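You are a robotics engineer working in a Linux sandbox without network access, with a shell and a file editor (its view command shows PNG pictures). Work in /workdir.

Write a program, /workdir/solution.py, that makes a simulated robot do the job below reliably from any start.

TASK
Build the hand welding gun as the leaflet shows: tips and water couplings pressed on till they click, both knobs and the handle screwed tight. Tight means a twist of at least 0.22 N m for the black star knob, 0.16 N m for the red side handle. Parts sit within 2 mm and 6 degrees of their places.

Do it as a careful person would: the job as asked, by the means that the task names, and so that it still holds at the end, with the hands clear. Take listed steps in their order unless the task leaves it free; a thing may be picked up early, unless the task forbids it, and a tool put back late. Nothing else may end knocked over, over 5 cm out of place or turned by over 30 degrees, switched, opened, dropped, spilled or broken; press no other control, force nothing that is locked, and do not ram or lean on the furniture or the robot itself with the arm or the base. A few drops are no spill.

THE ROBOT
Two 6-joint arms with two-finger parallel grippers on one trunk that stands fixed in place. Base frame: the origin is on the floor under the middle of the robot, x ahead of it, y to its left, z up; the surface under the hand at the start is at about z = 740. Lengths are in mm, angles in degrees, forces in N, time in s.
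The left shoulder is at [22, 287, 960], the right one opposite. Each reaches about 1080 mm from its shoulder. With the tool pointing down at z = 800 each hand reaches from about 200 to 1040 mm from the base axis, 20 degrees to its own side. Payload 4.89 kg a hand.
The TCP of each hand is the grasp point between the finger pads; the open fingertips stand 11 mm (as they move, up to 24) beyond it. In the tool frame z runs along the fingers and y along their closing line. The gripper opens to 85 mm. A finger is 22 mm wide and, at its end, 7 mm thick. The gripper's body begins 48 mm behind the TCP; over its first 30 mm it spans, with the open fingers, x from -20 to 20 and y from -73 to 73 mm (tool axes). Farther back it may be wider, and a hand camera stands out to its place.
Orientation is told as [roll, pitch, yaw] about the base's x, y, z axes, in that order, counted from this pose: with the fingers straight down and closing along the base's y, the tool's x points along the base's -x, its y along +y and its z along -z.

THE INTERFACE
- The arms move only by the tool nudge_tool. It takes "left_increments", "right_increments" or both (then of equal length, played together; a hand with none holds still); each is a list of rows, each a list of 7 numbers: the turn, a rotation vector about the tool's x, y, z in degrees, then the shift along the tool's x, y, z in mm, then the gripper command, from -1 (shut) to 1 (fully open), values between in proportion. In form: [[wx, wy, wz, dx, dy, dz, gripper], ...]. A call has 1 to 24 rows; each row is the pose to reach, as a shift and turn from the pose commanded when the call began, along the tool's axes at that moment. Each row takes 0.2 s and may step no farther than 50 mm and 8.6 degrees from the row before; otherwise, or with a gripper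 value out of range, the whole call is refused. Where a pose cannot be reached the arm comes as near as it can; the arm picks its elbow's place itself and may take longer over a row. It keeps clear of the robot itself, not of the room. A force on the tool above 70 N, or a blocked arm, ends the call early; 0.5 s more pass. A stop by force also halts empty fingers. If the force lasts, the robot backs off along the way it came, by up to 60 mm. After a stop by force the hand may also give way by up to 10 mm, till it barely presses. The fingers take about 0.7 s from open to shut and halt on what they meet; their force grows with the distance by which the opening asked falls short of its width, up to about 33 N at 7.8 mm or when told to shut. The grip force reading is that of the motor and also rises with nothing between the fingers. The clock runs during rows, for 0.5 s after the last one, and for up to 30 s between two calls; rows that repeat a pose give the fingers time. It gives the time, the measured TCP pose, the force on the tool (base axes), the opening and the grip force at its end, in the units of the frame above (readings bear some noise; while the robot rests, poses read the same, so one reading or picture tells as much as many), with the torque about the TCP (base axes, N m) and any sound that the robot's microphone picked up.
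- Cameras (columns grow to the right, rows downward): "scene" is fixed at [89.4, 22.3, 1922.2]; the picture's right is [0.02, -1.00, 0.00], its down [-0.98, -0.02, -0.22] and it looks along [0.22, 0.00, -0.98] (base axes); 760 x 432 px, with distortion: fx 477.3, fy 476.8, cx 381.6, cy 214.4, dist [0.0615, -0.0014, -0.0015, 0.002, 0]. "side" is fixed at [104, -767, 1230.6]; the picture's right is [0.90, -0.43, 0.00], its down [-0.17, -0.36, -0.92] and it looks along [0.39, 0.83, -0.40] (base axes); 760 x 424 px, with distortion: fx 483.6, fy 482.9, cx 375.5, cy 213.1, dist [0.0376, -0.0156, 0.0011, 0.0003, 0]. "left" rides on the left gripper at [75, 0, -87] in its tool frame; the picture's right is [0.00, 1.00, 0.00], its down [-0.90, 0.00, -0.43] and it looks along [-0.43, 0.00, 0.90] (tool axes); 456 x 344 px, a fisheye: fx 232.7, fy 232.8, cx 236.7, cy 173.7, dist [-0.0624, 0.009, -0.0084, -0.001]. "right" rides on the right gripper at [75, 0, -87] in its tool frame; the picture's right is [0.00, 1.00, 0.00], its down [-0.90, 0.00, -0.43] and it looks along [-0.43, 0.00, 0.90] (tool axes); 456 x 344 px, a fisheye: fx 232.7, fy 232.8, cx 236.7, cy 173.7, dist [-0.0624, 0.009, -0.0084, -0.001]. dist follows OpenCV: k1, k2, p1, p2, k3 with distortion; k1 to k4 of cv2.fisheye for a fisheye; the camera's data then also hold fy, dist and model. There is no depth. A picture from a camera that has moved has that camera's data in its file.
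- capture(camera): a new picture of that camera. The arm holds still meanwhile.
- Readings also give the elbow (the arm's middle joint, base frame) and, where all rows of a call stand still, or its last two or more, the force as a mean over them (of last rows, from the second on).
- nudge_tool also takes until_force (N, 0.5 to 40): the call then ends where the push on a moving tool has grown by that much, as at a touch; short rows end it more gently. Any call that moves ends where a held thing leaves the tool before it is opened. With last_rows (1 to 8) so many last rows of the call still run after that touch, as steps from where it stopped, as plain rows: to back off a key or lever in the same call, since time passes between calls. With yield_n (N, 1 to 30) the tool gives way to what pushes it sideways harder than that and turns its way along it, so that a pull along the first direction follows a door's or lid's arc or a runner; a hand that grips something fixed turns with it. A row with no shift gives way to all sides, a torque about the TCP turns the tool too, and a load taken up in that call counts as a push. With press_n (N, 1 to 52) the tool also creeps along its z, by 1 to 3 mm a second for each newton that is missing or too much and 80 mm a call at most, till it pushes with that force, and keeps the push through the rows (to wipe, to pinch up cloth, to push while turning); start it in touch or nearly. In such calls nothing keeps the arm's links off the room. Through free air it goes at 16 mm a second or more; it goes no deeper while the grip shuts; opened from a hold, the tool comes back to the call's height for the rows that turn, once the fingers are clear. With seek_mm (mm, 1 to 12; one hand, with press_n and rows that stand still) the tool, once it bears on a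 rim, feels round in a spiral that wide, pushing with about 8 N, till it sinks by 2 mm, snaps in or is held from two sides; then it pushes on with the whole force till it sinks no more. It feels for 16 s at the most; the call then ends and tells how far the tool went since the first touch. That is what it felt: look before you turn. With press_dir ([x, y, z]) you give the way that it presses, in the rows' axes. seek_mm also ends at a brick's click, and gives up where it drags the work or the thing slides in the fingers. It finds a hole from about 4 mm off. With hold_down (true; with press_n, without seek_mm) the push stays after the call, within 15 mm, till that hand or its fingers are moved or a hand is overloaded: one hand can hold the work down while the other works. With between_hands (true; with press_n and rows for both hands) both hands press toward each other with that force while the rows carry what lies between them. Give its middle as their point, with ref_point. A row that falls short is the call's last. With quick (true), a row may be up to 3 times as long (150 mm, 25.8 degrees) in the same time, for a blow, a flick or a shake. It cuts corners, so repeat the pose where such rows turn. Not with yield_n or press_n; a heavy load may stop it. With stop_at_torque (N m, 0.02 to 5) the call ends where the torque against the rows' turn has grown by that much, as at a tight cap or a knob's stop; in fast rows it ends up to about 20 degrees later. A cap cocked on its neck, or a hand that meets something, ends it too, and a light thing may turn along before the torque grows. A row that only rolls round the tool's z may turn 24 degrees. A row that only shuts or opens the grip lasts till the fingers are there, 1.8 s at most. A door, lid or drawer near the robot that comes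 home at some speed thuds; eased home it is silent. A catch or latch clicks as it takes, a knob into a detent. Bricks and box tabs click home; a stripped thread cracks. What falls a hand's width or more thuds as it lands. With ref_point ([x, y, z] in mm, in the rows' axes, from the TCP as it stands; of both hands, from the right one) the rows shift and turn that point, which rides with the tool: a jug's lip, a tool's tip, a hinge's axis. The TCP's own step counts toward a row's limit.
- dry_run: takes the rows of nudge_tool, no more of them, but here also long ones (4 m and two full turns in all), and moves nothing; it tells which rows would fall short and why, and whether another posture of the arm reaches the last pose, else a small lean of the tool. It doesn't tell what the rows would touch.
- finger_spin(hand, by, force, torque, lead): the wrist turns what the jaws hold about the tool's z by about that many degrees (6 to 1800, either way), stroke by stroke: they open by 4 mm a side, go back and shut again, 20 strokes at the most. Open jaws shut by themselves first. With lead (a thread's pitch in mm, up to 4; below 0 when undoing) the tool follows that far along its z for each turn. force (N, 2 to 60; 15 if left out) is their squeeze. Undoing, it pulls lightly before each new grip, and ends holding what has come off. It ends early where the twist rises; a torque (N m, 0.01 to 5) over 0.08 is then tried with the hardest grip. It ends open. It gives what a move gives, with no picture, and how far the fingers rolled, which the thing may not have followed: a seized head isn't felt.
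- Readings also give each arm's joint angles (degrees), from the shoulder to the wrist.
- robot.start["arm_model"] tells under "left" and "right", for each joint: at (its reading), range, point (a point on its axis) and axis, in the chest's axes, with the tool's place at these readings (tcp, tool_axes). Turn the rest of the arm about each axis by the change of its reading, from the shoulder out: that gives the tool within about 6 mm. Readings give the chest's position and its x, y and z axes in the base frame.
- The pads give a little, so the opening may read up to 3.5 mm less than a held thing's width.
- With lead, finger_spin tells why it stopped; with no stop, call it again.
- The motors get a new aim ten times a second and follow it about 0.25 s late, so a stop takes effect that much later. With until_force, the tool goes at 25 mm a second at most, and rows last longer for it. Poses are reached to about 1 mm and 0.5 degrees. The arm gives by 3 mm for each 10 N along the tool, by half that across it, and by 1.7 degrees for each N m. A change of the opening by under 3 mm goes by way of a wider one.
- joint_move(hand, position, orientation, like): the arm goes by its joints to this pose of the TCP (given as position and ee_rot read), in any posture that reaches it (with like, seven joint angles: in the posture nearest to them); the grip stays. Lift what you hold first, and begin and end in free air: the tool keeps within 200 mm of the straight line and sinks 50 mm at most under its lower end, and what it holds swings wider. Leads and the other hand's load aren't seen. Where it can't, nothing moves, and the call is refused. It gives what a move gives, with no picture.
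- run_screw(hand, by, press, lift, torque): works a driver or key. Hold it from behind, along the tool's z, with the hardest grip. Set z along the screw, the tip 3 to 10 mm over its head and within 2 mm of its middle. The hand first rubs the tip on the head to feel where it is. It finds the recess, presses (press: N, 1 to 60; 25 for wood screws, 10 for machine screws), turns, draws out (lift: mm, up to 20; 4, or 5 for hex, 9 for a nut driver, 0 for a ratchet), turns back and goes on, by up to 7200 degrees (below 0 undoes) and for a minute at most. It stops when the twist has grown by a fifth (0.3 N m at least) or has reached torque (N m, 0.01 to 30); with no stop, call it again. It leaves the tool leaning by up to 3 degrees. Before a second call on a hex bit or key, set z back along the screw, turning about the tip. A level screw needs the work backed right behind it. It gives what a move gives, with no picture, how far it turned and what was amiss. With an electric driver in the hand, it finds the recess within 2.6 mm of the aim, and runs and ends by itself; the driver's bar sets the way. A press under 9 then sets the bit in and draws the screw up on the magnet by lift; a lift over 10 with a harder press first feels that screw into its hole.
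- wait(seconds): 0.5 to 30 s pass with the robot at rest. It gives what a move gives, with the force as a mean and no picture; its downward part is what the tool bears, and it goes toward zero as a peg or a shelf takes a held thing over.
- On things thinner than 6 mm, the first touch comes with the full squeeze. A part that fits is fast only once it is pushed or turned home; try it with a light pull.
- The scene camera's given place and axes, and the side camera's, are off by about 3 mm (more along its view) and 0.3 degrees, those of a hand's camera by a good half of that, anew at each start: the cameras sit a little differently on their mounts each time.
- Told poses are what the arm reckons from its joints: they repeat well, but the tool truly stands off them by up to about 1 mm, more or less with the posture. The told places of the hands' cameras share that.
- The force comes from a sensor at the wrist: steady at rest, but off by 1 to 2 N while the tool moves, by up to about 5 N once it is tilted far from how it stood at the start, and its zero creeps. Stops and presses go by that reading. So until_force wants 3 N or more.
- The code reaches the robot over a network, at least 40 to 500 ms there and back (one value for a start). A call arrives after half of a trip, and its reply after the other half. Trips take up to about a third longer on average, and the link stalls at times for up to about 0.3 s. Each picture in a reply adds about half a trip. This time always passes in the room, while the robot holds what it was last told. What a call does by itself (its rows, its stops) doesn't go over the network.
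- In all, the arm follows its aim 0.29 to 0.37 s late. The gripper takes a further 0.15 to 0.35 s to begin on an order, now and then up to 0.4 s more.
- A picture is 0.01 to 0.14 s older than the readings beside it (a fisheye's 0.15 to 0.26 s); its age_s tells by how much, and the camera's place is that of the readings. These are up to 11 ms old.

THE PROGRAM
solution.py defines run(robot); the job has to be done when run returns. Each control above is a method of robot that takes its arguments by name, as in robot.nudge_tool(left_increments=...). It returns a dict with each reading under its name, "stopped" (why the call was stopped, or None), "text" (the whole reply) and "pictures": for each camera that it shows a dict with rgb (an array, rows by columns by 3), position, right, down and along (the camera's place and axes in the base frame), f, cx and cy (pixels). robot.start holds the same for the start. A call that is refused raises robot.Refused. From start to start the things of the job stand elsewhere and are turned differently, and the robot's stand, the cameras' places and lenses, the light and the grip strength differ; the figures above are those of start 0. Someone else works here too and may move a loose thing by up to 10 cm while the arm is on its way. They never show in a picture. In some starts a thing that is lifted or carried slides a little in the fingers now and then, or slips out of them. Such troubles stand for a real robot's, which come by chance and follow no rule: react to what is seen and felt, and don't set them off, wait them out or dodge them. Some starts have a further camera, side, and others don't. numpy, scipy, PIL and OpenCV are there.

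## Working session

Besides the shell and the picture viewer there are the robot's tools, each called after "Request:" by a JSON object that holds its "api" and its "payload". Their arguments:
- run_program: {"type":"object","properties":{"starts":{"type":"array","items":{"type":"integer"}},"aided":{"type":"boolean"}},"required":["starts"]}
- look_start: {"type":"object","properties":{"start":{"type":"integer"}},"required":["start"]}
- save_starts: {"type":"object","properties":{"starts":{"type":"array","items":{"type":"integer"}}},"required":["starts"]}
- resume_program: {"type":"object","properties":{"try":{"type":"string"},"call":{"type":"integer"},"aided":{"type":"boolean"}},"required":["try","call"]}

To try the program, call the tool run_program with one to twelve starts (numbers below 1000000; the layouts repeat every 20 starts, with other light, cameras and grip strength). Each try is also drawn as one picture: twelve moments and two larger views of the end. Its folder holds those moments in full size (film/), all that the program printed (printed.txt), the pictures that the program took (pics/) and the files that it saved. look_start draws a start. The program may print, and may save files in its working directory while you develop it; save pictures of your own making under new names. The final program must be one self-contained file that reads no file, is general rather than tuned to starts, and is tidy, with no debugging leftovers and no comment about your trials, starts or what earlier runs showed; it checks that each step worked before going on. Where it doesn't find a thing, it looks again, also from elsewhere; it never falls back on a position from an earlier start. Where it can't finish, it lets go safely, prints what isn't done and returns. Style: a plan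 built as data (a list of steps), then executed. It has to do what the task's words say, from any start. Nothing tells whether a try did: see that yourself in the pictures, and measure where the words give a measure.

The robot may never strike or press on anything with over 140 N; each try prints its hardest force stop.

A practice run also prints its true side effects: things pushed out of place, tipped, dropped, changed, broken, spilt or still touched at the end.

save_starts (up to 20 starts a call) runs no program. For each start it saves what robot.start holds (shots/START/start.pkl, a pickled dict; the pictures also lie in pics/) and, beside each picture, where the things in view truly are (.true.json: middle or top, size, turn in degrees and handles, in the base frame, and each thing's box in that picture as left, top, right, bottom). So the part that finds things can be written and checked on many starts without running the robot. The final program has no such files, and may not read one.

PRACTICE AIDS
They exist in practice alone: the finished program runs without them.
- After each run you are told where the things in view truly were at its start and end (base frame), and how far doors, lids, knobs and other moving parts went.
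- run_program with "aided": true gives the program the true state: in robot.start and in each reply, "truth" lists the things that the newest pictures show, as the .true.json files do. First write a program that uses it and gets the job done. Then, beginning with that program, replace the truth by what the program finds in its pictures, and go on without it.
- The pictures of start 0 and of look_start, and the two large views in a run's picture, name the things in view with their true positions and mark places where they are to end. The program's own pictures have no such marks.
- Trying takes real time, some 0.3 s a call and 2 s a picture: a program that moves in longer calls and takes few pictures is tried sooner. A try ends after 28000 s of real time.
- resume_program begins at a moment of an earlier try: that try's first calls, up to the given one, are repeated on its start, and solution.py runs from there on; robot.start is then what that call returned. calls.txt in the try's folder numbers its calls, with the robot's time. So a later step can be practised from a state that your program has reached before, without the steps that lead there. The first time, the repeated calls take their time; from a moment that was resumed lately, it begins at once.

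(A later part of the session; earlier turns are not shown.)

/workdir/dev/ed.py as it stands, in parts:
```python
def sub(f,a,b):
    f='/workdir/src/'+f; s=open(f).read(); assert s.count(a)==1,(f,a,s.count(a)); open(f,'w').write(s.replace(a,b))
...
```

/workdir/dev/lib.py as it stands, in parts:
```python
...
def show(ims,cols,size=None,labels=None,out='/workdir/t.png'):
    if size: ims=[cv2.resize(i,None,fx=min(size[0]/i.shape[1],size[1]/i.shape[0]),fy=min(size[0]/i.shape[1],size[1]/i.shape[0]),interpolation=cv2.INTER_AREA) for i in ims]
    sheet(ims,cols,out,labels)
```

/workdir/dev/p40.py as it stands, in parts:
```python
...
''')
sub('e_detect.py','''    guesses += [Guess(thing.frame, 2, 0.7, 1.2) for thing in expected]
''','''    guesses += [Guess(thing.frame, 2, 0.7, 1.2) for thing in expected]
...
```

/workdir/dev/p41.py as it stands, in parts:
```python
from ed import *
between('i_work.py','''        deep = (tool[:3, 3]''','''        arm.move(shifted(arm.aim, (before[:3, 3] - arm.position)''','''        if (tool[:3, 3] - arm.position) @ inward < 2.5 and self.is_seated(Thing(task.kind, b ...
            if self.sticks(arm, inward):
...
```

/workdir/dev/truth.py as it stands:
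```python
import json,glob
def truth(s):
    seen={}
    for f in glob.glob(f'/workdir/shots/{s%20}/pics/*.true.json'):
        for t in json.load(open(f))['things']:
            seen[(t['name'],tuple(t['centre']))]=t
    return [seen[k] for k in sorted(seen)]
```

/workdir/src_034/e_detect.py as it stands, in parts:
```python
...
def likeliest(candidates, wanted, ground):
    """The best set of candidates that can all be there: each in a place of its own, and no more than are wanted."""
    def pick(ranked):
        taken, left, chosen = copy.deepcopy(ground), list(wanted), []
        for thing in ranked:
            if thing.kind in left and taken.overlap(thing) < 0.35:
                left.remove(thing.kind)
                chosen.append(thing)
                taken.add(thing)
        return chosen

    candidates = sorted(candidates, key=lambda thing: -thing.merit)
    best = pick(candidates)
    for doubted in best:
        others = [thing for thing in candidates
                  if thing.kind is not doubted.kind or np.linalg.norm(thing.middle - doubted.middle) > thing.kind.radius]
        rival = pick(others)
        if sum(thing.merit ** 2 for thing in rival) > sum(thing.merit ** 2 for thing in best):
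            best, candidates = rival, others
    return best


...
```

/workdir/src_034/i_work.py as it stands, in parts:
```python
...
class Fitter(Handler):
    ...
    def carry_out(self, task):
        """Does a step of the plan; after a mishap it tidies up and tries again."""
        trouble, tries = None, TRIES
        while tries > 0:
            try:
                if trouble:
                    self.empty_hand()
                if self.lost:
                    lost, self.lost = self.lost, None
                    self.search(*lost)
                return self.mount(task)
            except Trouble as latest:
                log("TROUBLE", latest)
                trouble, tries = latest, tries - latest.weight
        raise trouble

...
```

```bash
cd /workdir/dev; cat > p42.py <<'E'
from ed import *
sub('e_detect.py','''        others = [thing for thing in candidates
                  if thing.kind is not doubted.kind or np.linalg.norm(thing.middle - doubted.middle) > thing.kind.radius]
''','''        others = [thing for thing in candidates if thing.kind is not doubted.kind
                  or np.linalg.norm(thing.middle - doubted.middle) > thing.kind.radius]
''')
sub('i_work.py','''                log("TROUBLE", latest)
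''','''                log("TROUBLE", latest)
                print(f"Setback at '{task.name}': {latest}")
''')
E
python3 p42.py; python3 final.py; cd ..; python3 -m py_compile solution.py && echo ok; sed -n '/    def carry_out/,/    def wind_up/p' solution.py; cp solution.py dev/final_034.txt; rm -rf src_034; cp -r src src_034
```

```text
unused def lay
unused def screw
unused def click
undefined set()
2118 lines
ok
    def carry_out(self, task):
        """Does a step of the plan; after a mishap it tidies up and tries again."""
        trouble, tries = None, TRIES
        while tries > 0:
            try:
                if trouble:
                    self.empty_hand()
                if self.lost:
                    lost, self.lost = self.lost, None
                    self.search(*lost)
                return self.mount(task)
            except Trouble as latest:
                print(f"Setback at '{task.name}': {latest}")
                trouble, tries = latest, tries - latest.weight
        raise trouble

    def wind_up(self):
```

Request:
{"api": "run_program", "payload": {"starts": [156,158,160,161,162,164,165,166,167,169,170,175]}}

```text
start 156: the program ran to its end; ended at 1385 s after 528 calls; force stops 0; side effects: none; picture: runs/034_start156/film.png
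truly, at the start (base frame, mm): flanged bush middle [489.0, -270.0, 750.0], turned 28.0 degrees; short copper arm middle [447.0, 611.0, 748.0], turned -118.0 degrees; long copper arm middle [311.0, 566.0, 760.0], turned -89.0 degrees; air cylinder middle [287.0, 350.0, 759.0], turned -180.0 degrees; clevis pin middle [694.0, -47.0, 758.0], turned 165.0 degrees; clevis pin middle [522.0, 67.0, 758.0], turned -40.0 degrees; copper shunt middle [636.0, 513.0, 747.0], turned -87.0 degrees; steel collar middle [259.0, -84.0, 746.0], turned -59.0 degrees; steel collar middle [224.0, 146.0, 746.0], turned -79.0 degrees; nylon spacer middle [324.0, 233.0, 753.0], turned -39.0 degrees; nylon spacer middle [573.0, 160.0, 753.0], turned 145.0 degrees; nylon spacer middle [565.0, 61.0, 753.0], turned -151.0 degrees; yellow side plate middle [482.0, -175.0, 758.0], turned 89.0 degrees; copper gun tip middle [285.0, 182.0, 756.0], turned -90.0 degrees; copper gun tip middle [284.0, 138.0, 756.0], turned -90.0 degrees; black star knob middle [468.0, 84.0, 751.0], turned -85.0 degrees
truly, at the end (base frame, mm): flanged bush middle [495.0, 220.0, 786.0], turned 73.0 degrees; short copper arm middle [394.0, 180.0, 790.0], turned -90.0 degrees; long copper arm middle [490.0, 202.0, 802.0], turned -90.0 degrees; air cylinder middle [430.0, 303.0, 805.0], turned -90.0 degrees; clevis pin middle [365.0, 303.0, 804.0], turned 89.0 degrees; clevis pin middle [495.0, 303.0, 804.0], turned -25.0 degrees; copper shunt middle [467.0, 161.0, 805.0], turned -90.0 degrees; steel collar middle [495.0, 179.0, 818.0], turned -14.0 degrees; steel collar middle [438.0, 179.0, 818.0], turned -64.0 degrees; nylon spacer middle [385.0, 205.0, 811.0], turned -39.0 degrees; nylon spacer middle [385.0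, 255.0, 811.0], turned 160.0 degrees; nylon spacer middle [495.0, 220.0, 811.0], turned -150.0 degrees; yellow side plate middle [440.0, 217.0, 842.0], turned -90.0 degrees; copper gun tip middle [467.0, 101.0, 790.0], turned 90.0 degrees; copper gun tip middle [414.0, 101.0, 790.0], turned 90.0 degrees; black star knob middle [495.0, 220.0, 839.0], turned -149.0 degrees
Setback at 'air cylinder between post and long arm': the hand did not get to its place
The gun is built.

start 158: the program ran to its end; ended at 1283 s after 495 calls; force stops 0; side effects: none; picture: runs/034_start158/film.png
truly, at the start (base frame, mm): flanged bush middle [490.0, -114.0, 750.0], turned 45.0 degrees; short copper arm middle [360.0, 610.0, 748.0], turned -96.0 degrees; long copper arm middle [265.0, 559.0, 760.0], turned -86.0 degrees; air cylinder middle [525.0, 508.0, 759.0], turned 33.0 degrees; clevis pin middle [571.0, 76.0, 758.0], turned 20.0 degrees; clevis pin middle [526.0, 79.0, 758.0], turned 95.0 degrees; copper shunt middle [582.0, 697.0, 747.0], turned 75.0 degrees; steel collar middle [269.0, -110.0, 746.0], turned -80.0 degrees; steel collar middle [402.0, -106.0, 746.0], turned 20.0 degrees; nylon spacer middle [647.0, -62.0, 753.0], turned -121.0 degrees; nylon spacer middle [314.0, -182.0, 753.0], turned -66.0 degrees; nylon spacer middle [257.0, -38.0, 753.0], turned 137.0 degrees; yellow side plate middle [450.0, -246.0, 758.0], turned 153.0 degrees; copper gun tip middle [285.0, 181.0, 756.0], turned -90.0 degrees; copper gun tip middle [285.0, 137.0, 756.0], turned -90.0 degrees; black star knob middle [340.0, 22.0, 751.0], turned -93.0 degrees
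truly, at the end (base frame, mm): flanged bush middle [495.0, 220.0, 786.0], turned 89.0 degrees; short copper arm middle [393.0, 180.0, 790.0], turned -90.0 degrees; long copper arm middle [490.0, 202.0, 802.0], turned -90.0 degrees; air cylinder middle [430.0, 303.0, 805.0], turned -90.0 degrees; clevis pin middle [495.0, 303.0, 804.0], turned 51.0 degrees; clevis pin middle [365.0, 303.0, 804.0], turned 124.0 degrees; copper shunt middle [467.0, 161.0, 805.0], turned -90.0 degrees; steel collar middle [495.0, 179.0, 818.0], turned -35.0 degrees; steel collar middle [438.0, 179.0, 818.0], turned 35.0 degrees; nylon spacer middle [385.0, 255.0, 811.0], turned -92.0 degrees; nylon spacer middle [385.0, 205.0, 811.0], turned -21.0 degrees; nylon spacer middle [495.0, 220.0, 811.0], turned -178.0 degrees; yellow side plate middle [440.0, 217.0, 842.0], turned -90.0 degrees; copper gun tip middle [466.0, 101.0, 790.0], turned 90.0 degrees; copper gun tip middle [413.0, 101.0, 790.0], turned 90.0 degrees; black star knob middle [385.0, 205.0, 839.0], turned -132.0 degrees
The gun is built.

start 160: the program ran to its end; ended at 1347 s after 488 calls; force stops 0; side effects: none; picture: runs/034_start160/film.png
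truly, at the start (base frame, mm): flanged bush middle [261.0, 3.0, 750.0], turned -161.0 degrees; short copper arm middle [435.0, 513.0, 748.0], turned -99.0 degrees; long copper arm middle [288.0, 561.0, 760.0], turned -75.0 degrees; air cylinder middle [461.0, 681.0, 759.0], turned -79.0 degrees; clevis pin middle [482.0, 31.0, 758.0], turned -167.0 degrees; clevis pin middle [599.0, 198.0, 758.0], turned -19.0 degrees; copper shunt middle [621.0, 543.0, 747.0], turned -136.0 degrees; steel collar middle [326.0, -276.0, 746.0], turned 78.0 degrees; steel collar middle [453.0, -7.0, 746.0], turned -77.0 degrees; nylon spacer middle [275.0, 330.0, 753.0], turned 104.0 degrees; nylon spacer middle [382.0, -113.0, 753.0], turned -148.0 degrees; nylon spacer middle [324.0, -66.0, 753.0], turned 175.0 degrees; yellow side plate middle [451.0, -250.0, 758.0], turned 17.0 degrees; copper gun tip middle [285.0, 131.0, 756.0], turned -90.0 degrees; copper gun tip middle [285.0, 87.0, 756.0], turned -90.0 degrees; black star knob middle [307.0, -220.0, 751.0], turned -140.0 degrees
truly, at the end (base frame, mm): flanged bush middle [495.0, 170.0, 786.0], turned -112.0 degrees; short copper arm middle [393.0, 130.0, 790.0], turned -90.0 degrees; long copper arm middle [490.0, 152.0, 802.0], turned -90.0 degrees; air cylinder middle [430.0, 253.0, 805.0], turned -90.0 degrees; clevis pin middle [495.0, 253.0, 804.0], turned -106.0 degrees; clevis pin middle [365.0, 253.0, 804.0], turned -18.0 degrees; copper shunt middle [467.0, 111.0, 805.0], turned -90.0 degrees; steel collar middle [495.0, 129.0, 818.0], turned 108.0 degrees; nylon spacer middle [385.0, 155.0, 811.0], turned 74.0 degrees; nylon spacer middle [385.0, 205.0, 811.0], turned -118.0 degrees; nylon spacer middle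 [495.0, 170.0, 811.0], turned -153.0 degrees; yellow side plate middle [440.0, 167.0, 842.0], turned -90.0 degrees; copper gun tip middle [413.0, 51.0, 790.0], turned -90.0 degrees; copper gun tip middle [467.0, 51.0, 790.0], turned -90.0 degrees; black star knob middle [495.0, 170.0, 839.0], turned -148.0 degrees; black star knob middle [385.0, 155.0, 839.0], turned -8.0 degrees
The gun is built.

start 161: the program ran to its end; ended at 1318 s after 542 calls; force stops 0; side effects: none; picture: runs/034_start161/film.png
truly, at the start (base frame, mm): flanged bush middle [613.0, -225.0, 750.0], turned 6.0 degrees; short copper arm middle [407.0, 554.0, 748.0], turned -93.0 degrees; long copper arm middle [318.0, 504.0, 760.0], turned -88.0 degrees; air cylinder middle [523.0, 736.0, 759.0], turned 8.0 degrees; clevis pin middle [537.0, -232.0, 758.0], turned -117.0 degrees; clevis pin middle [331.0, 285.0, 758.0], turned 55.0 degrees; copper shunt middle [772.0, 648.0, 747.0], turned 110.0 degrees; steel collar middle [637.0, 192.0, 746.0], turned 36.0 degrees; steel collar middle [371.0, -203.0, 746.0], turned -149.0 degrees; nylon spacer middle [336.0, -275.0, 753.0], turned 123.0 degrees; nylon spacer middle [371.0, 233.0, 753.0], turned 64.0 degrees; nylon spacer middle [339.0, -10.0, 753.0], turned 55.0 degrees; yellow side plate middle [476.0, -88.0, 758.0], turned -73.0 degrees; copper gun tip middle [335.0, 181.0, 756.0], turned -90.0 degrees; copper gun tip middle [335.0, 137.0, 756.0], turned -90.0 degrees; black star knob middle [530.0, 103.0, 752.0], turned 122.0 degrees
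truly, at the end (base frame, mm): flanged bush middle [545.0, 220.0, 786.0], turned 58.0 degrees; short copper arm middle [444.0, 181.0, 790.0], turned -90.0 degrees; long copper arm middle [540.0, 202.0, 802.0], turned -90.0 degrees; air cylinder middle [480.0, 303.0, 805.0], turned -90.0 degrees; clevis pin middle [415.0, 303.0, 804.0], turned -76.0 degrees; clevis pin middle [545.0, 303.0, 804.0], turned 10.0 degrees; copper shunt middle [517.0, 161.0, 805.0], turned -89.0 degrees; steel collar middle [488.0, 179.0, 818.0], turned 37.0 degrees; steel collar middle [545.0, 179.0, 818.0], turned -119.0 degrees; nylon spacer middle [435.0, 255.0, 811.0], turned 168.0 degrees; nylon spacer middle [435.0, 205.0, 811.0], turned 65.0 degrees; nylon spacer middle [545.0, 220.0, 811.0], turned 83.0 degrees; yellow side plate middle [490.0, 217.0, 842.0], turned -90.0 degrees; copper gun tip middle [464.0, 101.0, 790.0], turned -90.0 degrees; copper gun tip middle [517.0, 101.0, 790.0], turned -90.0 degrees; black star knob middle [435.0, 205.0, 839.0], turned 119.0 degrees
Setback at 'shunt on its two studs': stopped in row 11 (left hand): the held thing left the tool; the commanded pose is now the measured one
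The gun is built.

start 162: the program ran to its end; ended at 1227 s after 510 calls; force stops 0; side effects: none; picture: runs/034_start162/film.png
truly, at the start (base frame, mm): flanged bush middle [420.0, -229.0, 750.0], turned -44.0 degrees; short copper arm middle [481.0, 480.0, 748.0], turned -84.0 degrees; long copper arm middle [362.0, 518.0, 760.0], turned -91.0 degrees; air cylinder middle [545.0, 338.0, 759.0], turned -84.0 degrees; clevis pin middle [671.0, -50.0, 758.0], turned 83.0 degrees; clevis pin middle [321.0, 218.0, 758.0], turned -107.0 degrees; copper shunt middle [572.0, 480.0, 747.0], turned 86.0 degrees; steel collar middle [583.0, -171.0, 746.0], turned -95.0 degrees; steel collar middle [292.0, -1.0, 746.0], turned -80.0 degrees; nylon spacer middle [603.0, -29.0, 753.0], turned -6.0 degrees; nylon spacer middle [532.0, -25.0, 753.0], turned 72.0 degrees; nylon spacer middle [310.0, -67.0, 753.0], turned 78.0 degrees; yellow side plate middle [580.0, -288.0, 758.0], turned -51.0 degrees; copper gun tip middle [335.0, 82.0, 756.0], turned -90.0 degrees; copper gun tip middle [334.0, 38.0, 756.0], turned -90.0 degrees; black star knob middle [353.0, -239.0, 751.0], turned -84.0 degrees
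truly, at the end (base frame, mm): flanged bush middle [545.0, 120.0, 786.0], turned 2.0 degrees; short copper arm middle [444.0, 81.0, 790.0], turned -90.0 degrees; long copper arm middle [540.0, 102.0, 802.0], turned -90.0 degrees; air cylinder middle [480.0, 203.0, 805.0], turned -90.0 degrees; clevis pin middle [415.0, 203.0, 804.0], turned 101.0 degrees; clevis pin middle [546.0, 203.0, 804.0], turned -104.0 degrees; copper shunt middle [516.0, 61.0, 805.0], turned -90.0 degrees; steel collar middle [488.0, 79.0, 818.0], turned -80.0 degrees; steel collar middle [545.0, 79.0, 818.0], turned -50.0 degrees; nylon spacer middle [545.0, 120.0, 811.0], turned 10.0 degrees; nylon spacer middle [435.0, 105.0, 811.0], turned 57.0 degrees; nylon spacer middle [435.0, 155.0, 811.0], turned 108.0 degrees; yellow side plate middle [490.0, 117.0, 842.0], turned -90.0 degrees; copper gun tip middle [464.0, 1.0, 790.0], turned -90.0 degrees; copper gun tip middle [516.0, 1.0, 790.0], turned -90.0 degrees; black star knob middle [435.0, 105.0, 839.0], turned -62.0 degrees
The gun is built.

start 164: the program ran to its end; ended at 1308 s after 523 calls; force stops 0; side effects: none; picture: runs/034_start164/film.png
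truly, at the start (base frame, mm): flanged bush middle [565.0, 60.0, 750.0], turned 36.0 degrees; short copper arm middle [360.0, 482.0, 748.0], turned -88.0 degrees; long copper arm middle [288.0, 410.0, 760.0], turned -84.0 degrees; air cylinder middle [596.0, 580.0, 759.0], turned 13.0 degrees; clevis pin middle [343.0, -35.0, 758.0], turned -173.0 degrees; clevis pin middle [297.0, 13.0, 758.0], turned -78.0 degrees; copper shunt middle [472.0, 436.0, 747.0], turned -126.0 degrees; steel collar middle [621.0, -87.0, 746.0], turned 144.0 degrees; steel collar middle [323.0, -163.0, 746.0], turned 101.0 degrees; nylon spacer middle [356.0, -119.0, 753.0], turned 24.0 degrees; nylon spacer middle [542.0, 8.0, 753.0], turned -110.0 degrees; nylon spacer middle [620.0, 33.0, 753.0], turned -68.0 degrees; yellow side plate middle [553.0, -240.0, 758.0], turned 84.0 degrees; copper gun tip middle [285.0, 131.0, 756.0], turned -90.0 degrees; copper gun tip middle [285.0, 87.0, 756.0], turned -90.0 degrees; black star knob middle [277.0, -269.0, 751.0], turned -133.0 degrees
truly, at the end (base frame, mm): flanged bush middle [495.0, 170.0, 786.0], turned 69.0 degrees; short copper arm middle [394.0, 130.0, 790.0], turned -90.0 degrees; long copper arm middle [490.0, 151.0, 802.0], turned -90.0 degrees; air cylinder middle [430.0, 253.0, 805.0], turned -90.0 degrees; clevis pin middle [365.0, 253.0, 804.0], turned -101.0 degrees; clevis pin middle [495.0, 253.0, 804.0], turned -80.0 degrees; copper shunt middle [467.0, 110.0, 805.0], turned -90.0 degrees; steel collar middle [438.0, 129.0, 818.0], turned 175.0 degrees; steel collar middle [495.0, 128.0, 818.0], turned 149.0 degrees; nylon spacer middle [495.0, 170.0, 811.0], turned 54.0 degrees; nylon spacer middle [385.0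, 155.0, 811.0], turned -95.0 degrees; nylon spacer middle [385.0, 205.0, 811.0], turned -64.0 degrees; yellow side plate middle [440.0, 167.0, 842.0], turned -90.0 degrees; copper gun tip middle [413.0, 51.0, 790.0], turned -90.0 degrees; copper gun tip middle [467.0, 50.0, 790.0], turned -90.0 degrees; black star knob middle [385.0, 155.0, 839.0], turned -131.0 degrees
The gun is built.

start 165: the program ran to its end; ended at 1305 s after 516 calls; force stops 0; side effects: none; picture: runs/034_start165/film.png
truly, at the start (base frame, mm): flanged bush middle [587.0, -405.0, 750.0], turned 42.0 degrees; short copper arm middle [524.0, 424.0, 748.0], turned -68.0 degrees; long copper arm middle [383.0, 353.0, 760.0], turned -85.0 degrees; air cylinder middle [630.0, 366.0, 759.0], turned 171.0 degrees; clevis pin middle [459.0, -104.0, 758.0], turned 8.0 degrees; clevis pin middle [504.0, -89.0, 758.0], turned -166.0 degrees; copper shunt middle [771.0, 508.0, 747.0], turned -47.0 degrees; steel collar middle [483.0, -425.0, 746.0], turned -53.0 degrees; steel collar middle [382.0, -85.0, 746.0], turned 56.0 degrees; nylon spacer middle [424.0, -368.0, 753.0], turned 51.0 degrees; nylon spacer middle [740.0, -230.0, 753.0], turned 127.0 degrees; nylon spacer middle [665.0, -4.0, 753.0], turned 13.0 degrees; yellow side plate middle [535.0, -297.0, 758.0], turned -86.0 degrees; copper gun tip middle [385.0, 32.0, 756.0], turned -90.0 degrees; copper gun tip middle [385.0, -12.0, 756.0], turned -90.0 degrees; black star knob middle [392.0, -173.0, 751.0], turned 38.0 degrees
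truly, at the end (base frame, mm): flanged bush middle [595.0, 70.0, 786.0], turned 87.0 degrees; short copper arm middle [493.0, 31.0, 790.0], turned -90.0 degrees; long copper arm middle [590.0, 52.0, 802.0], turned -90.0 degrees; air cylinder middle [530.0, 153.0, 805.0], turned -90.0 degrees; clevis pin middle [465.0, 153.0, 804.0], turned 39.0 degrees; clevis pin middle [595.0, 153.0, 804.0], turned -136.0 degrees; copper shunt middle [567.0, 11.0, 805.0], turned -90.0 degrees; steel collar middle [538.0, 29.0, 818.0], turned -7.0 degrees; steel collar middle [595.0, 29.0, 818.0], turned 86.0 degrees; nylon spacer middle [595.0, 70.0, 811.0], turned 95.0 degrees; nylon spacer middle [485.0, 105.0, 811.0], turned 156.0 degrees; nylon spacer middle [485.0, 55.0, 811.0], turned 28.0 degrees; yellow side plate middle [540.0, 67.0, 842.0], turned -90.0 degrees; copper gun tip middle [513.0, -49.0, 790.0], turned -90.0 degrees; copper gun tip middle [567.0, -49.0, 790.0], turned -90.0 degrees; black star knob middle [485.0, 55.0, 839.0], turned -3.0 degrees
The gun is built.

start 166: the program ran to its end; ended at 1281 s after 524 calls; force stops 0; side effects: none; picture: runs/034_start166/film.png
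truly, at the start (base frame, mm): flanged bush middle [289.0, -259.0, 750.0], turned 6.0 degrees; short copper arm middle [388.0, 451.0, 748.0], turned -91.0 degrees; long copper arm middle [297.0, 477.0, 760.0], turned -86.0 degrees; air cylinder middle [478.0, 474.0, 759.0], turned 151.0 degrees; clevis pin middle [360.0, -217.0, 758.0], turned 143.0 degrees; clevis pin middle [582.0, -88.0, 758.0], turned 52.0 degrees; copper shunt middle [653.0, 448.0, 747.0], turned -167.0 degrees; steel collar middle [442.0, -72.0, 746.0], turned -15.0 degrees; steel collar middle [313.0, 232.0, 746.0], turned 122.0 degrees; nylon spacer middle [641.0, -132.0, 753.0], turned -163.0 degrees; nylon spacer middle [493.0, -77.0, 753.0], turned 31.0 degrees; nylon spacer middle [310.0, -199.0, 753.0], turned 11.0 degrees; yellow side plate middle [475.0, -273.0, 758.0], turned -90.0 degrees; copper gun tip middle [285.0, 32.0, 756.0], turned -90.0 degrees; copper gun tip middle [285.0, -12.0, 756.0], turned -90.0 degrees; black star knob middle [443.0, -401.0, 751.0], turned -38.0 degrees
truly, at the end (base frame, mm): flanged bush middle [495.0, 70.0, 786.0], turned 74.0 degrees; short copper arm middle [394.0, 31.0, 790.0], turned -90.0 degrees; long copper arm middle [490.0, 52.0, 802.0], turned -90.0 degrees; air cylinder middle [430.0, 154.0, 805.0], turned -90.0 degrees; clevis pin middle [365.0, 153.0, 804.0], turned -79.0 degrees; clevis pin middle [495.0, 154.0, 804.0], turned 67.0 degrees; copper shunt middle [466.0, 11.0, 805.0], turned -90.0 degrees; steel collar middle [495.0, 29.0, 818.0], turned 122.0 degrees; nylon spacer middle [385.0, 105.0, 811.0], turned -148.0 degrees; nylon spacer middle [385.0, 55.0, 811.0], turned -14.0 degrees; nylon spacer middle [495.0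, 70.0, 811.0], turned 42.0 degrees; yellow side plate middle [440.0, 67.0, 842.0], turned -90.0 degrees; copper gun tip middle [414.0, -49.0, 790.0], turned -89.0 degrees; copper gun tip middle [467.0, -49.0, 790.0], turned -90.0 degrees; black star knob middle [385.0, 55.0, 839.0], turned -64.0 degrees; black star knob middle [495.0, 70.0, 839.0], turned -32.0 degrees
Setback at 'bush on the pivot': the flanged bush is not between the fingers
The gun is built.

start 167: the program ran to its end; ended at 1392 s after 510 calls; force stops 0; side effects: none; picture: runs/034_start167/film.png
truly, at the start (base frame, mm): flanged bush middle [335.0, -81.0, 750.0], turned -65.0 degrees; short copper arm middle [418.0, 564.0, 748.0], turned -91.0 degrees; long copper arm middle [333.0, 464.0, 760.0], turned -91.0 degrees; air cylinder middle [472.0, 541.0, 759.0], turned -180.0 degrees; clevis pin middle [622.0, 128.0, 758.0], turned -15.0 degrees; clevis pin middle [686.0, 188.0, 758.0], turned 121.0 degrees; copper shunt middle [618.0, 473.0, 747.0], turned -134.0 degrees; steel collar middle [307.0, 263.0, 746.0], turned 43.0 degrees; steel collar middle [386.0, -272.0, 746.0], turned 127.0 degrees; nylon spacer middle [359.0, -27.0, 753.0], turned 58.0 degrees; nylon spacer middle [643.0, 87.0, 753.0], turned -42.0 degrees; nylon spacer middle [353.0, 78.0, 753.0], turned 37.0 degrees; yellow side plate middle [710.0, -153.0, 758.0], turned 124.0 degrees; copper gun tip middle [335.0, 181.0, 756.0], turned -90.0 degrees; copper gun tip middle [335.0, 137.0, 756.0], turned -90.0 degrees; black star knob middle [457.0, -178.0, 751.0], turned -25.0 degrees
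truly, at the end (base frame, mm): flanged bush middle [545.0, 220.0, 787.0], turned -20.0 degrees; short copper arm middle [444.0, 180.0, 790.0], turned -90.0 degrees; long copper arm middle [540.0, 202.0, 802.0], turned -90.0 degrees; air cylinder middle [480.0, 303.0, 805.0], turned -90.0 degrees; clevis pin middle [415.0, 303.0, 804.0], turned 0.0 degrees; clevis pin middle [545.0, 303.0, 804.0], turned 136.0 degrees; copper shunt middle [517.0, 161.0, 805.0], turned -90.0 degrees; steel collar middle [545.0, 179.0, 818.0], turned 28.0 degrees; steel collar middle [488.0, 179.0, 818.0], turned 172.0 degrees; nylon spacer middle [545.0, 220.0, 811.0], turned 87.0 degrees; nylon spacer middle [435.0, 255.0, 811.0], turned -27.0 degrees; nylon spacer middle [435.0, 205.0, 811.0], turned 52.0 degrees; yellow side plate middle [490.0, 217.0, 842.0], turned -90.0 degrees; copper gun tip middle [463.0, 101.0, 790.0], turned -90.0 degrees; copper gun tip middle [517.0, 101.0, 790.0], turned -90.0 degrees; black star knob middle [435.0, 205.0, 839.0], turned -3.0 degrees
The gun is built.

start 169: the program ran to its end; ended at 1443 s after 505 calls; force stops 0; side effects: none; picture: runs/034_start169/film.png
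truly, at the start (base frame, mm): flanged bush middle [436.0, -208.0, 750.0], turned -113.0 degrees; short copper arm middle [584.0, 521.0, 748.0], turned -90.0 degrees; long copper arm middle [478.0, 512.0, 760.0], turned -105.0 degrees; air cylinder middle [648.0, 644.0, 759.0], turned 1.0 degrees; clevis pin middle [794.0, 140.0, 758.0], turned 89.0 degrees; clevis pin middle [778.0, -157.0, 758.0], turned -170.0 degrees; copper shunt middle [843.0, 568.0, 747.0], turned -69.0 degrees; steel collar middle [541.0, -9.0, 746.0], turned 63.0 degrees; steel collar middle [484.0, 22.0, 746.0], turned 173.0 degrees; nylon spacer middle [644.0, 19.0, 753.0], turned -133.0 degrees; nylon spacer middle [501.0, 275.0, 753.0], turned 105.0 degrees; nylon spacer middle [523.0, 199.0, 753.0], turned -161.0 degrees; yellow side plate middle [678.0, -249.0, 758.0], turned 89.0 degrees; copper gun tip middle [485.0, 131.0, 756.0], turned -90.0 degrees; copper gun tip middle [485.0, 87.0, 756.0], turned -90.0 degrees; black star knob middle [488.0, -35.0, 751.0], turned -41.0 degrees
truly, at the end (base frame, mm): flanged bush middle [695.0, 170.0, 786.0], turned -68.0 degrees; short copper arm middle [594.0, 130.0, 790.0], turned -90.0 degrees; long copper arm middle [690.0, 152.0, 802.0], turned -90.0 degrees; air cylinder middle [630.0, 253.0, 805.0], turned -90.0 degrees; clevis pin middle [565.0, 253.0, 804.0], turned 104.0 degrees; clevis pin middle [695.0, 253.0, 804.0], turned -141.0 degrees; copper shunt middle [667.0, 111.0, 805.0], turned -90.0 degrees; steel collar middle [695.0, 129.0, 818.0], turned 77.0 degrees; steel collar middle [638.0, 129.0, 818.0], turned 173.0 degrees; nylon spacer middle [585.0, 155.0, 811.0], turned -119.0 degrees; nylon spacer middle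 [585.0, 205.0, 811.0], turned 120.0 degrees; nylon spacer middle [695.0, 170.0, 811.0], turned -116.0 degrees; yellow side plate middle [640.0, 167.0, 842.0], turned -90.0 degrees; copper gun tip middle [614.0, 51.0, 790.0], turned -89.0 degrees; copper gun tip middle [667.0, 51.0, 790.0], turned -90.0 degrees; black star knob middle [585.0, 155.0, 839.0], turned -64.0 degrees
The gun is built.

start 170: the program ran to its end; ended at 1246 s after 496 calls; force stops 0; side effects: none; picture: runs/034_start170/film.png
truly, at the start (base frame, mm): flanged bush middle [311.0, 77.0, 750.0], turned -36.0 degrees; short copper arm middle [413.0, 536.0, 748.0], turned -81.0 degrees; long copper arm middle [318.0, 570.0, 760.0], turned -91.0 degrees; air cylinder middle [616.0, 416.0, 759.0], turned 32.0 degrees; clevis pin middle [304.0, -34.0, 758.0], turned 54.0 degrees; clevis pin middle [657.0, -62.0, 758.0], turned 146.0 degrees; copper shunt middle [775.0, 551.0, 747.0], turned -97.0 degrees; steel collar middle [449.0, 60.0, 746.0], turned 176.0 degrees; steel collar middle [300.0, -117.0, 746.0], turned -96.0 degrees; nylon spacer middle [351.0, -229.0, 753.0], turned 97.0 degrees; nylon spacer middle [656.0, 194.0, 753.0], turned -171.0 degrees; nylon spacer middle [373.0, 47.0, 753.0], turned 66.0 degrees; yellow side plate middle [468.0, -89.0, 758.0], turned -35.0 degrees; copper gun tip middle [335.0, 182.0, 756.0], turned -90.0 degrees; copper gun tip middle [334.0, 138.0, 756.0], turned -90.0 degrees; black star knob middle [588.0, -183.0, 751.0], turned 105.0 degrees
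truly, at the end (base frame, mm): flanged bush middle [545.0, 220.0, 786.0], turned -6.0 degrees; short copper arm middle [444.0, 181.0, 790.0], turned -90.0 degrees; long copper arm middle [540.0, 202.0, 802.0], turned -90.0 degrees; air cylinder middle [480.0, 303.0, 805.0], turned -90.0 degrees; clevis pin middle [546.0, 303.0, 804.0], turned 100.0 degrees; clevis pin middle [415.0, 303.0, 804.0], turned 175.0 degrees; copper shunt middle [517.0, 161.0, 805.0], turned -90.0 degrees; steel collar middle [488.0, 179.0, 818.0], turned -169.0 degrees; steel collar middle [546.0, 179.0, 818.0], turned -52.0 degrees; nylon spacer middle [545.0, 220.0, 811.0], turned 130.0 degrees; nylon spacer middle [435.0, 255.0, 811.0], turned -171.0 degrees; nylon spacer middle [435.0, 205.0, 811.0], turned 83.0 degrees; yellow side plate middle [490.0, 217.0, 842.0], turned -90.0 degrees; copper gun tip middle [464.0, 101.0, 790.0], turned -89.0 degrees; copper gun tip middle [517.0, 101.0, 790.0], turned -90.0 degrees; black star knob middle [545.0, 220.0, 839.0], turned 100.0 degrees
The gun is built.

start 175: the program ran to its end; ended at 1563 s after 640 calls; force stops 0; side effects: none; picture: runs/034_start175/film.png
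truly, at the start (base frame, mm): flanged bush middle [655.0, -263.0, 750.0], turned -16.0 degrees; short copper arm middle [667.0, 618.0, 748.0], turned -114.0 degrees; long copper arm middle [567.0, 595.0, 760.0], turned -93.0 degrees; air cylinder middle [785.0, 661.0, 759.0], turned 153.0 degrees; clevis pin middle [606.0, -292.0, 758.0], turned -26.0 degrees; clevis pin middle [589.0, 204.0, 758.0], turned 77.0 degrees; copper shunt middle [918.0, 516.0, 747.0], turned 119.0 degrees; steel collar middle [609.0, -5.0, 746.0], turned -31.0 degrees; steel collar middle [546.0, 280.0, 746.0], turned 125.0 degrees; nylon spacer middle [810.0, 82.0, 753.0], turned -107.0 degrees; nylon spacer middle [857.0, -87.0, 753.0], turned 16.0 degrees; nylon spacer middle [628.0, -214.0, 753.0], turned -18.0 degrees; yellow side plate middle [754.0, -206.0, 758.0], turned -9.0 degrees; copper gun tip middle [535.0, 182.0, 756.0], turned -90.0 degrees; copper gun tip middle [534.0, 138.0, 756.0], turned -90.0 degrees; black star knob middle [783.0, -59.0, 751.0], turned -178.0 degrees
truly, at the end (base frame, mm): flanged bush middle [745.0, 221.0, 786.0], turned 29.0 degrees; short copper arm middle [643.0, 180.0, 790.0], turned -90.0 degrees; long copper arm middle [740.0, 203.0, 802.0], turned -90.0 degrees; air cylinder middle [680.0, 303.0, 805.0], turned -90.0 degrees; clevis pin middle [745.0, 303.0, 804.0], turned 16.0 degrees; clevis pin middle [615.0, 303.0, 804.0], turned 75.0 degrees; copper shunt middle [717.0, 161.0, 805.0], turned -90.0 degrees; steel collar middle [745.0, 179.0, 818.0], turned -15.0 degrees; steel collar middle [688.0, 179.0, 818.0], turned 109.0 degrees; nylon spacer middle [745.0, 220.0, 811.0], turned -77.0 degrees; nylon spacer middle [635.0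, 205.0, 811.0], turned 45.0 degrees; nylon spacer middle [635.0, 255.0, 811.0], turned 12.0 degrees; yellow side plate middle [690.0, 217.0, 842.0], turned -90.0 degrees; copper gun tip middle [664.0, 101.0, 791.0], turned -89.0 degrees; copper gun tip middle [716.0, 102.0, 790.0], turned -90.0 degrees; black star knob middle [745.0, 220.0, 839.0], turned 151.0 degrees
Setback at 'side handle': no way to take hold
Setback at 'side handle': the hand did not get to its place
Setback at 'red coupling': stopped in row 17 (left hand): the held thing left the tool; the commanded pose is now the measured one
Setback at 'red coupling': no way to take hold
The gun is built.
```

```bash
cd /workdir/dev; cat > v34.py <<'E'
from lib import *
import json
from PIL import Image
ims=[];labels=[]
for d in sorted(glob.glob('/workdir/runs/034_*')):
    fs=sorted(glob.glob(d+'/pics/*_left.png')+glob.glob(d+'/pics/*_right.png'),key=lambda f:int(f.split('/')[-1].split('_')[0]))
    ims.append(np.array(Image.open(fs[-1]).convert('RGB'))); labels.append(d[-3:])
show(ims,4,labels=labels)
print(Image.open(d+'/film.png').size, Image.open(sorted(glob.glob(d+'/film/*'))[-1]).size)
E
python3 v34.py
```

```text
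(1280, 1000) (640, 400)
```

View /workdir/t.png

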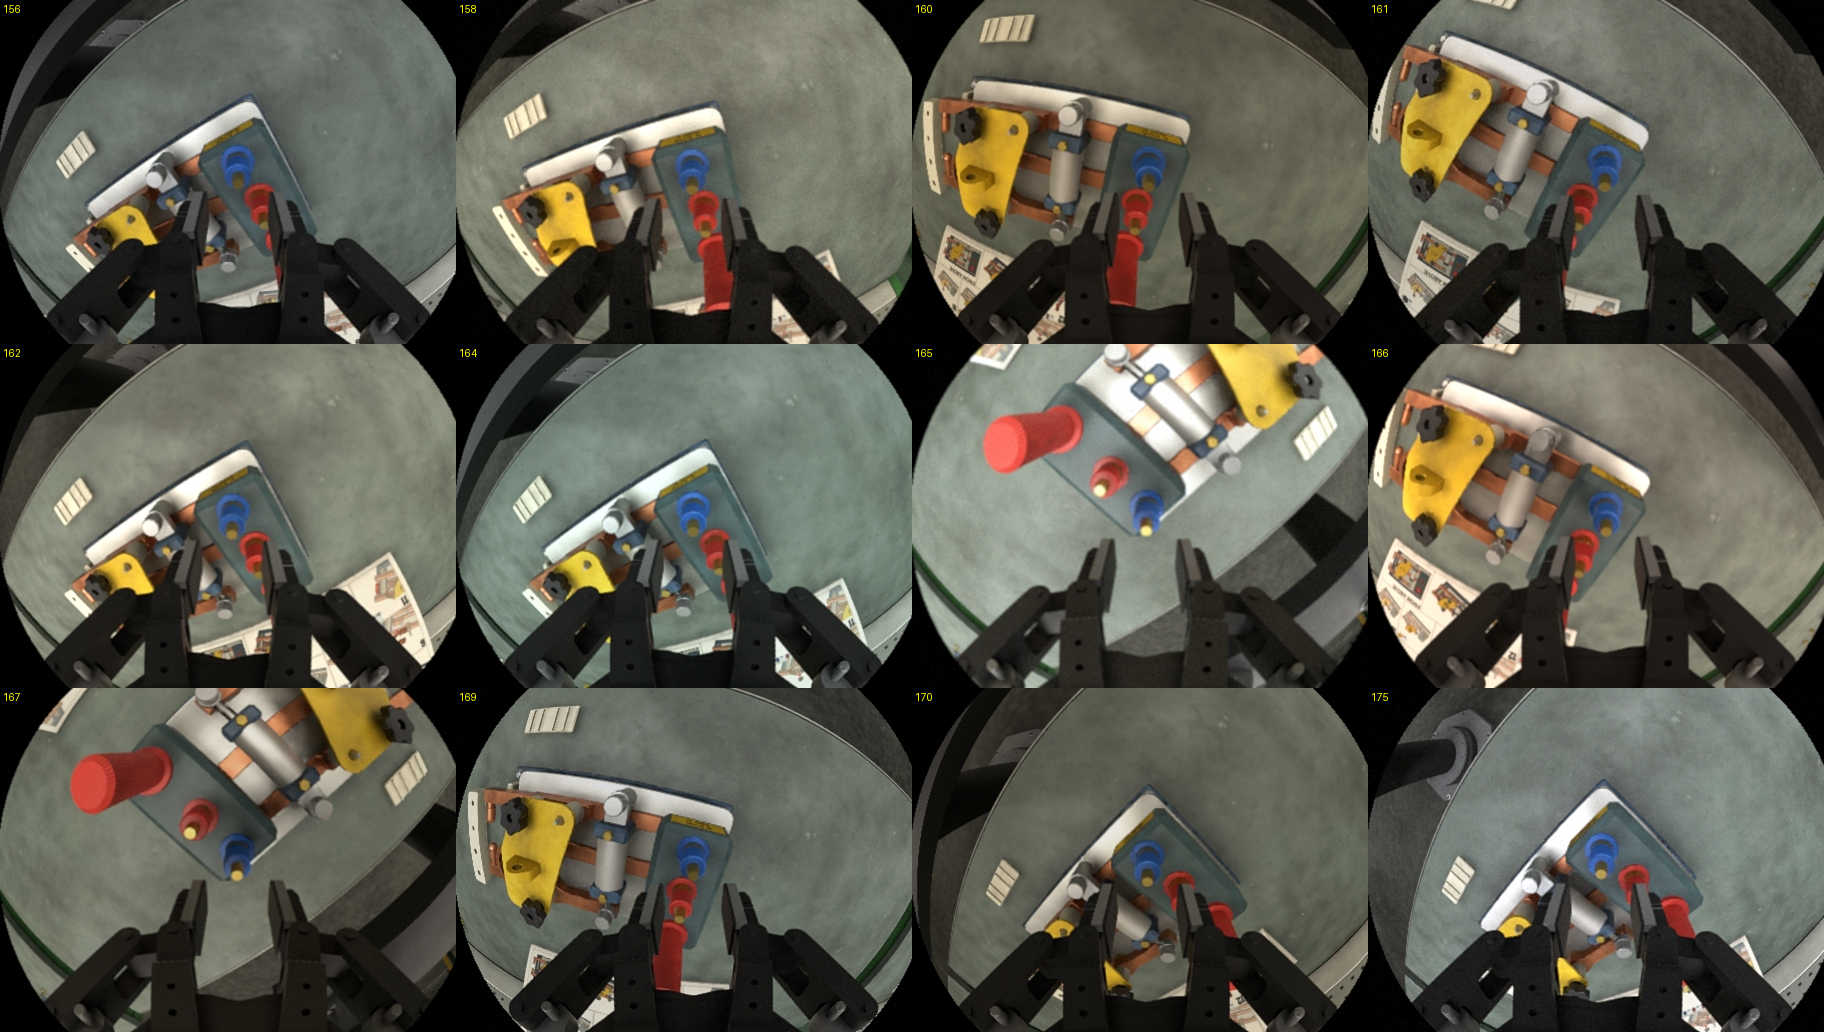

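View /workdir/runs/034_start175/film.png

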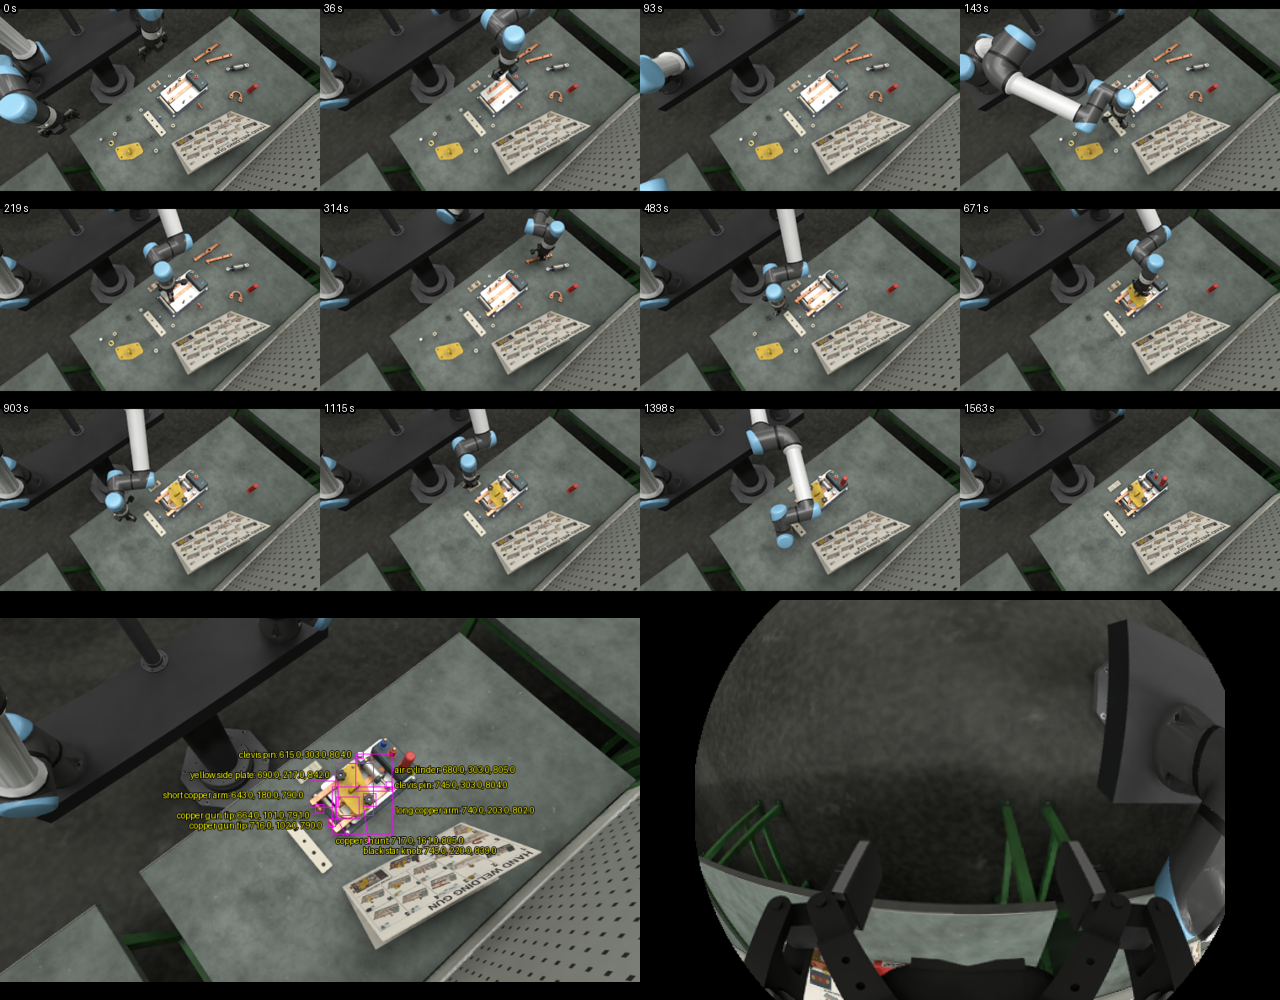

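```bash
cd /workdir/dev; cat > v34b.py <<'E'
from lib import *
from PIL import Image
ims=[];labels=[]
for d in sorted(glob.glob('/workdir/runs/034_*')):
    im=np.array(Image.open(sorted(glob.glob(d+'/film/*'))[-1]).convert('RGB')); r=im.astype(int)
    m=((r[...,0]>150)&(r[...,1]>120)&(r[...,2]<0.5*r[...,1])).astype(np.uint8)
    n,lab,st,c=cv2.connectedComponentsWithStats(m); x,y=c[1+st[1:,4].argmax()].astype(int)
    p=np.pad(im,((100,100),(100,100),(0,0)))
    ims.append(cv2.resize(p[y+25:y+160,x+35:x+190],None,fx=3,fy=3,interpolation=cv2.INTER_CUBIC)); labels.append(d[-3:])
show(ims,4,labels=labels)
E
python3 v34b.py; cd ..; cmp solution.py dev/final_034.txt && cmp solution.py runs/034_start175/solution.py && echo "solution.py is the file that was run"; cat runs/034_*/printed.txt | sort | uniq -c; for d in runs/034_*; do echo -n "$(grep -c finger_spin $d/calls.txt) "; done
```

```text
solution.py is the file that was run
      1 Setback at 'air cylinder between post and long arm': the hand did not get to its place
      1 Setback at 'bush on the pivot': the flanged bush is not between the fingers
      1 Setback at 'red coupling': no way to take hold
      1 Setback at 'red coupling': stopped in row 17 (left hand): the held thing left the tool; the commanded pose is now the measured one
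      1 Setback at 'shunt on its two studs': stopped in row 11 (left hand): the held thing left the tool; the commanded pose is now the measured one
      1 Setback at 'side handle': no way to take hold
      1 Setback at 'side handle': the hand did not get to its place
     12 The gun is built.
8 8 7 8 7 7 8 8 8 8 7 8 
```

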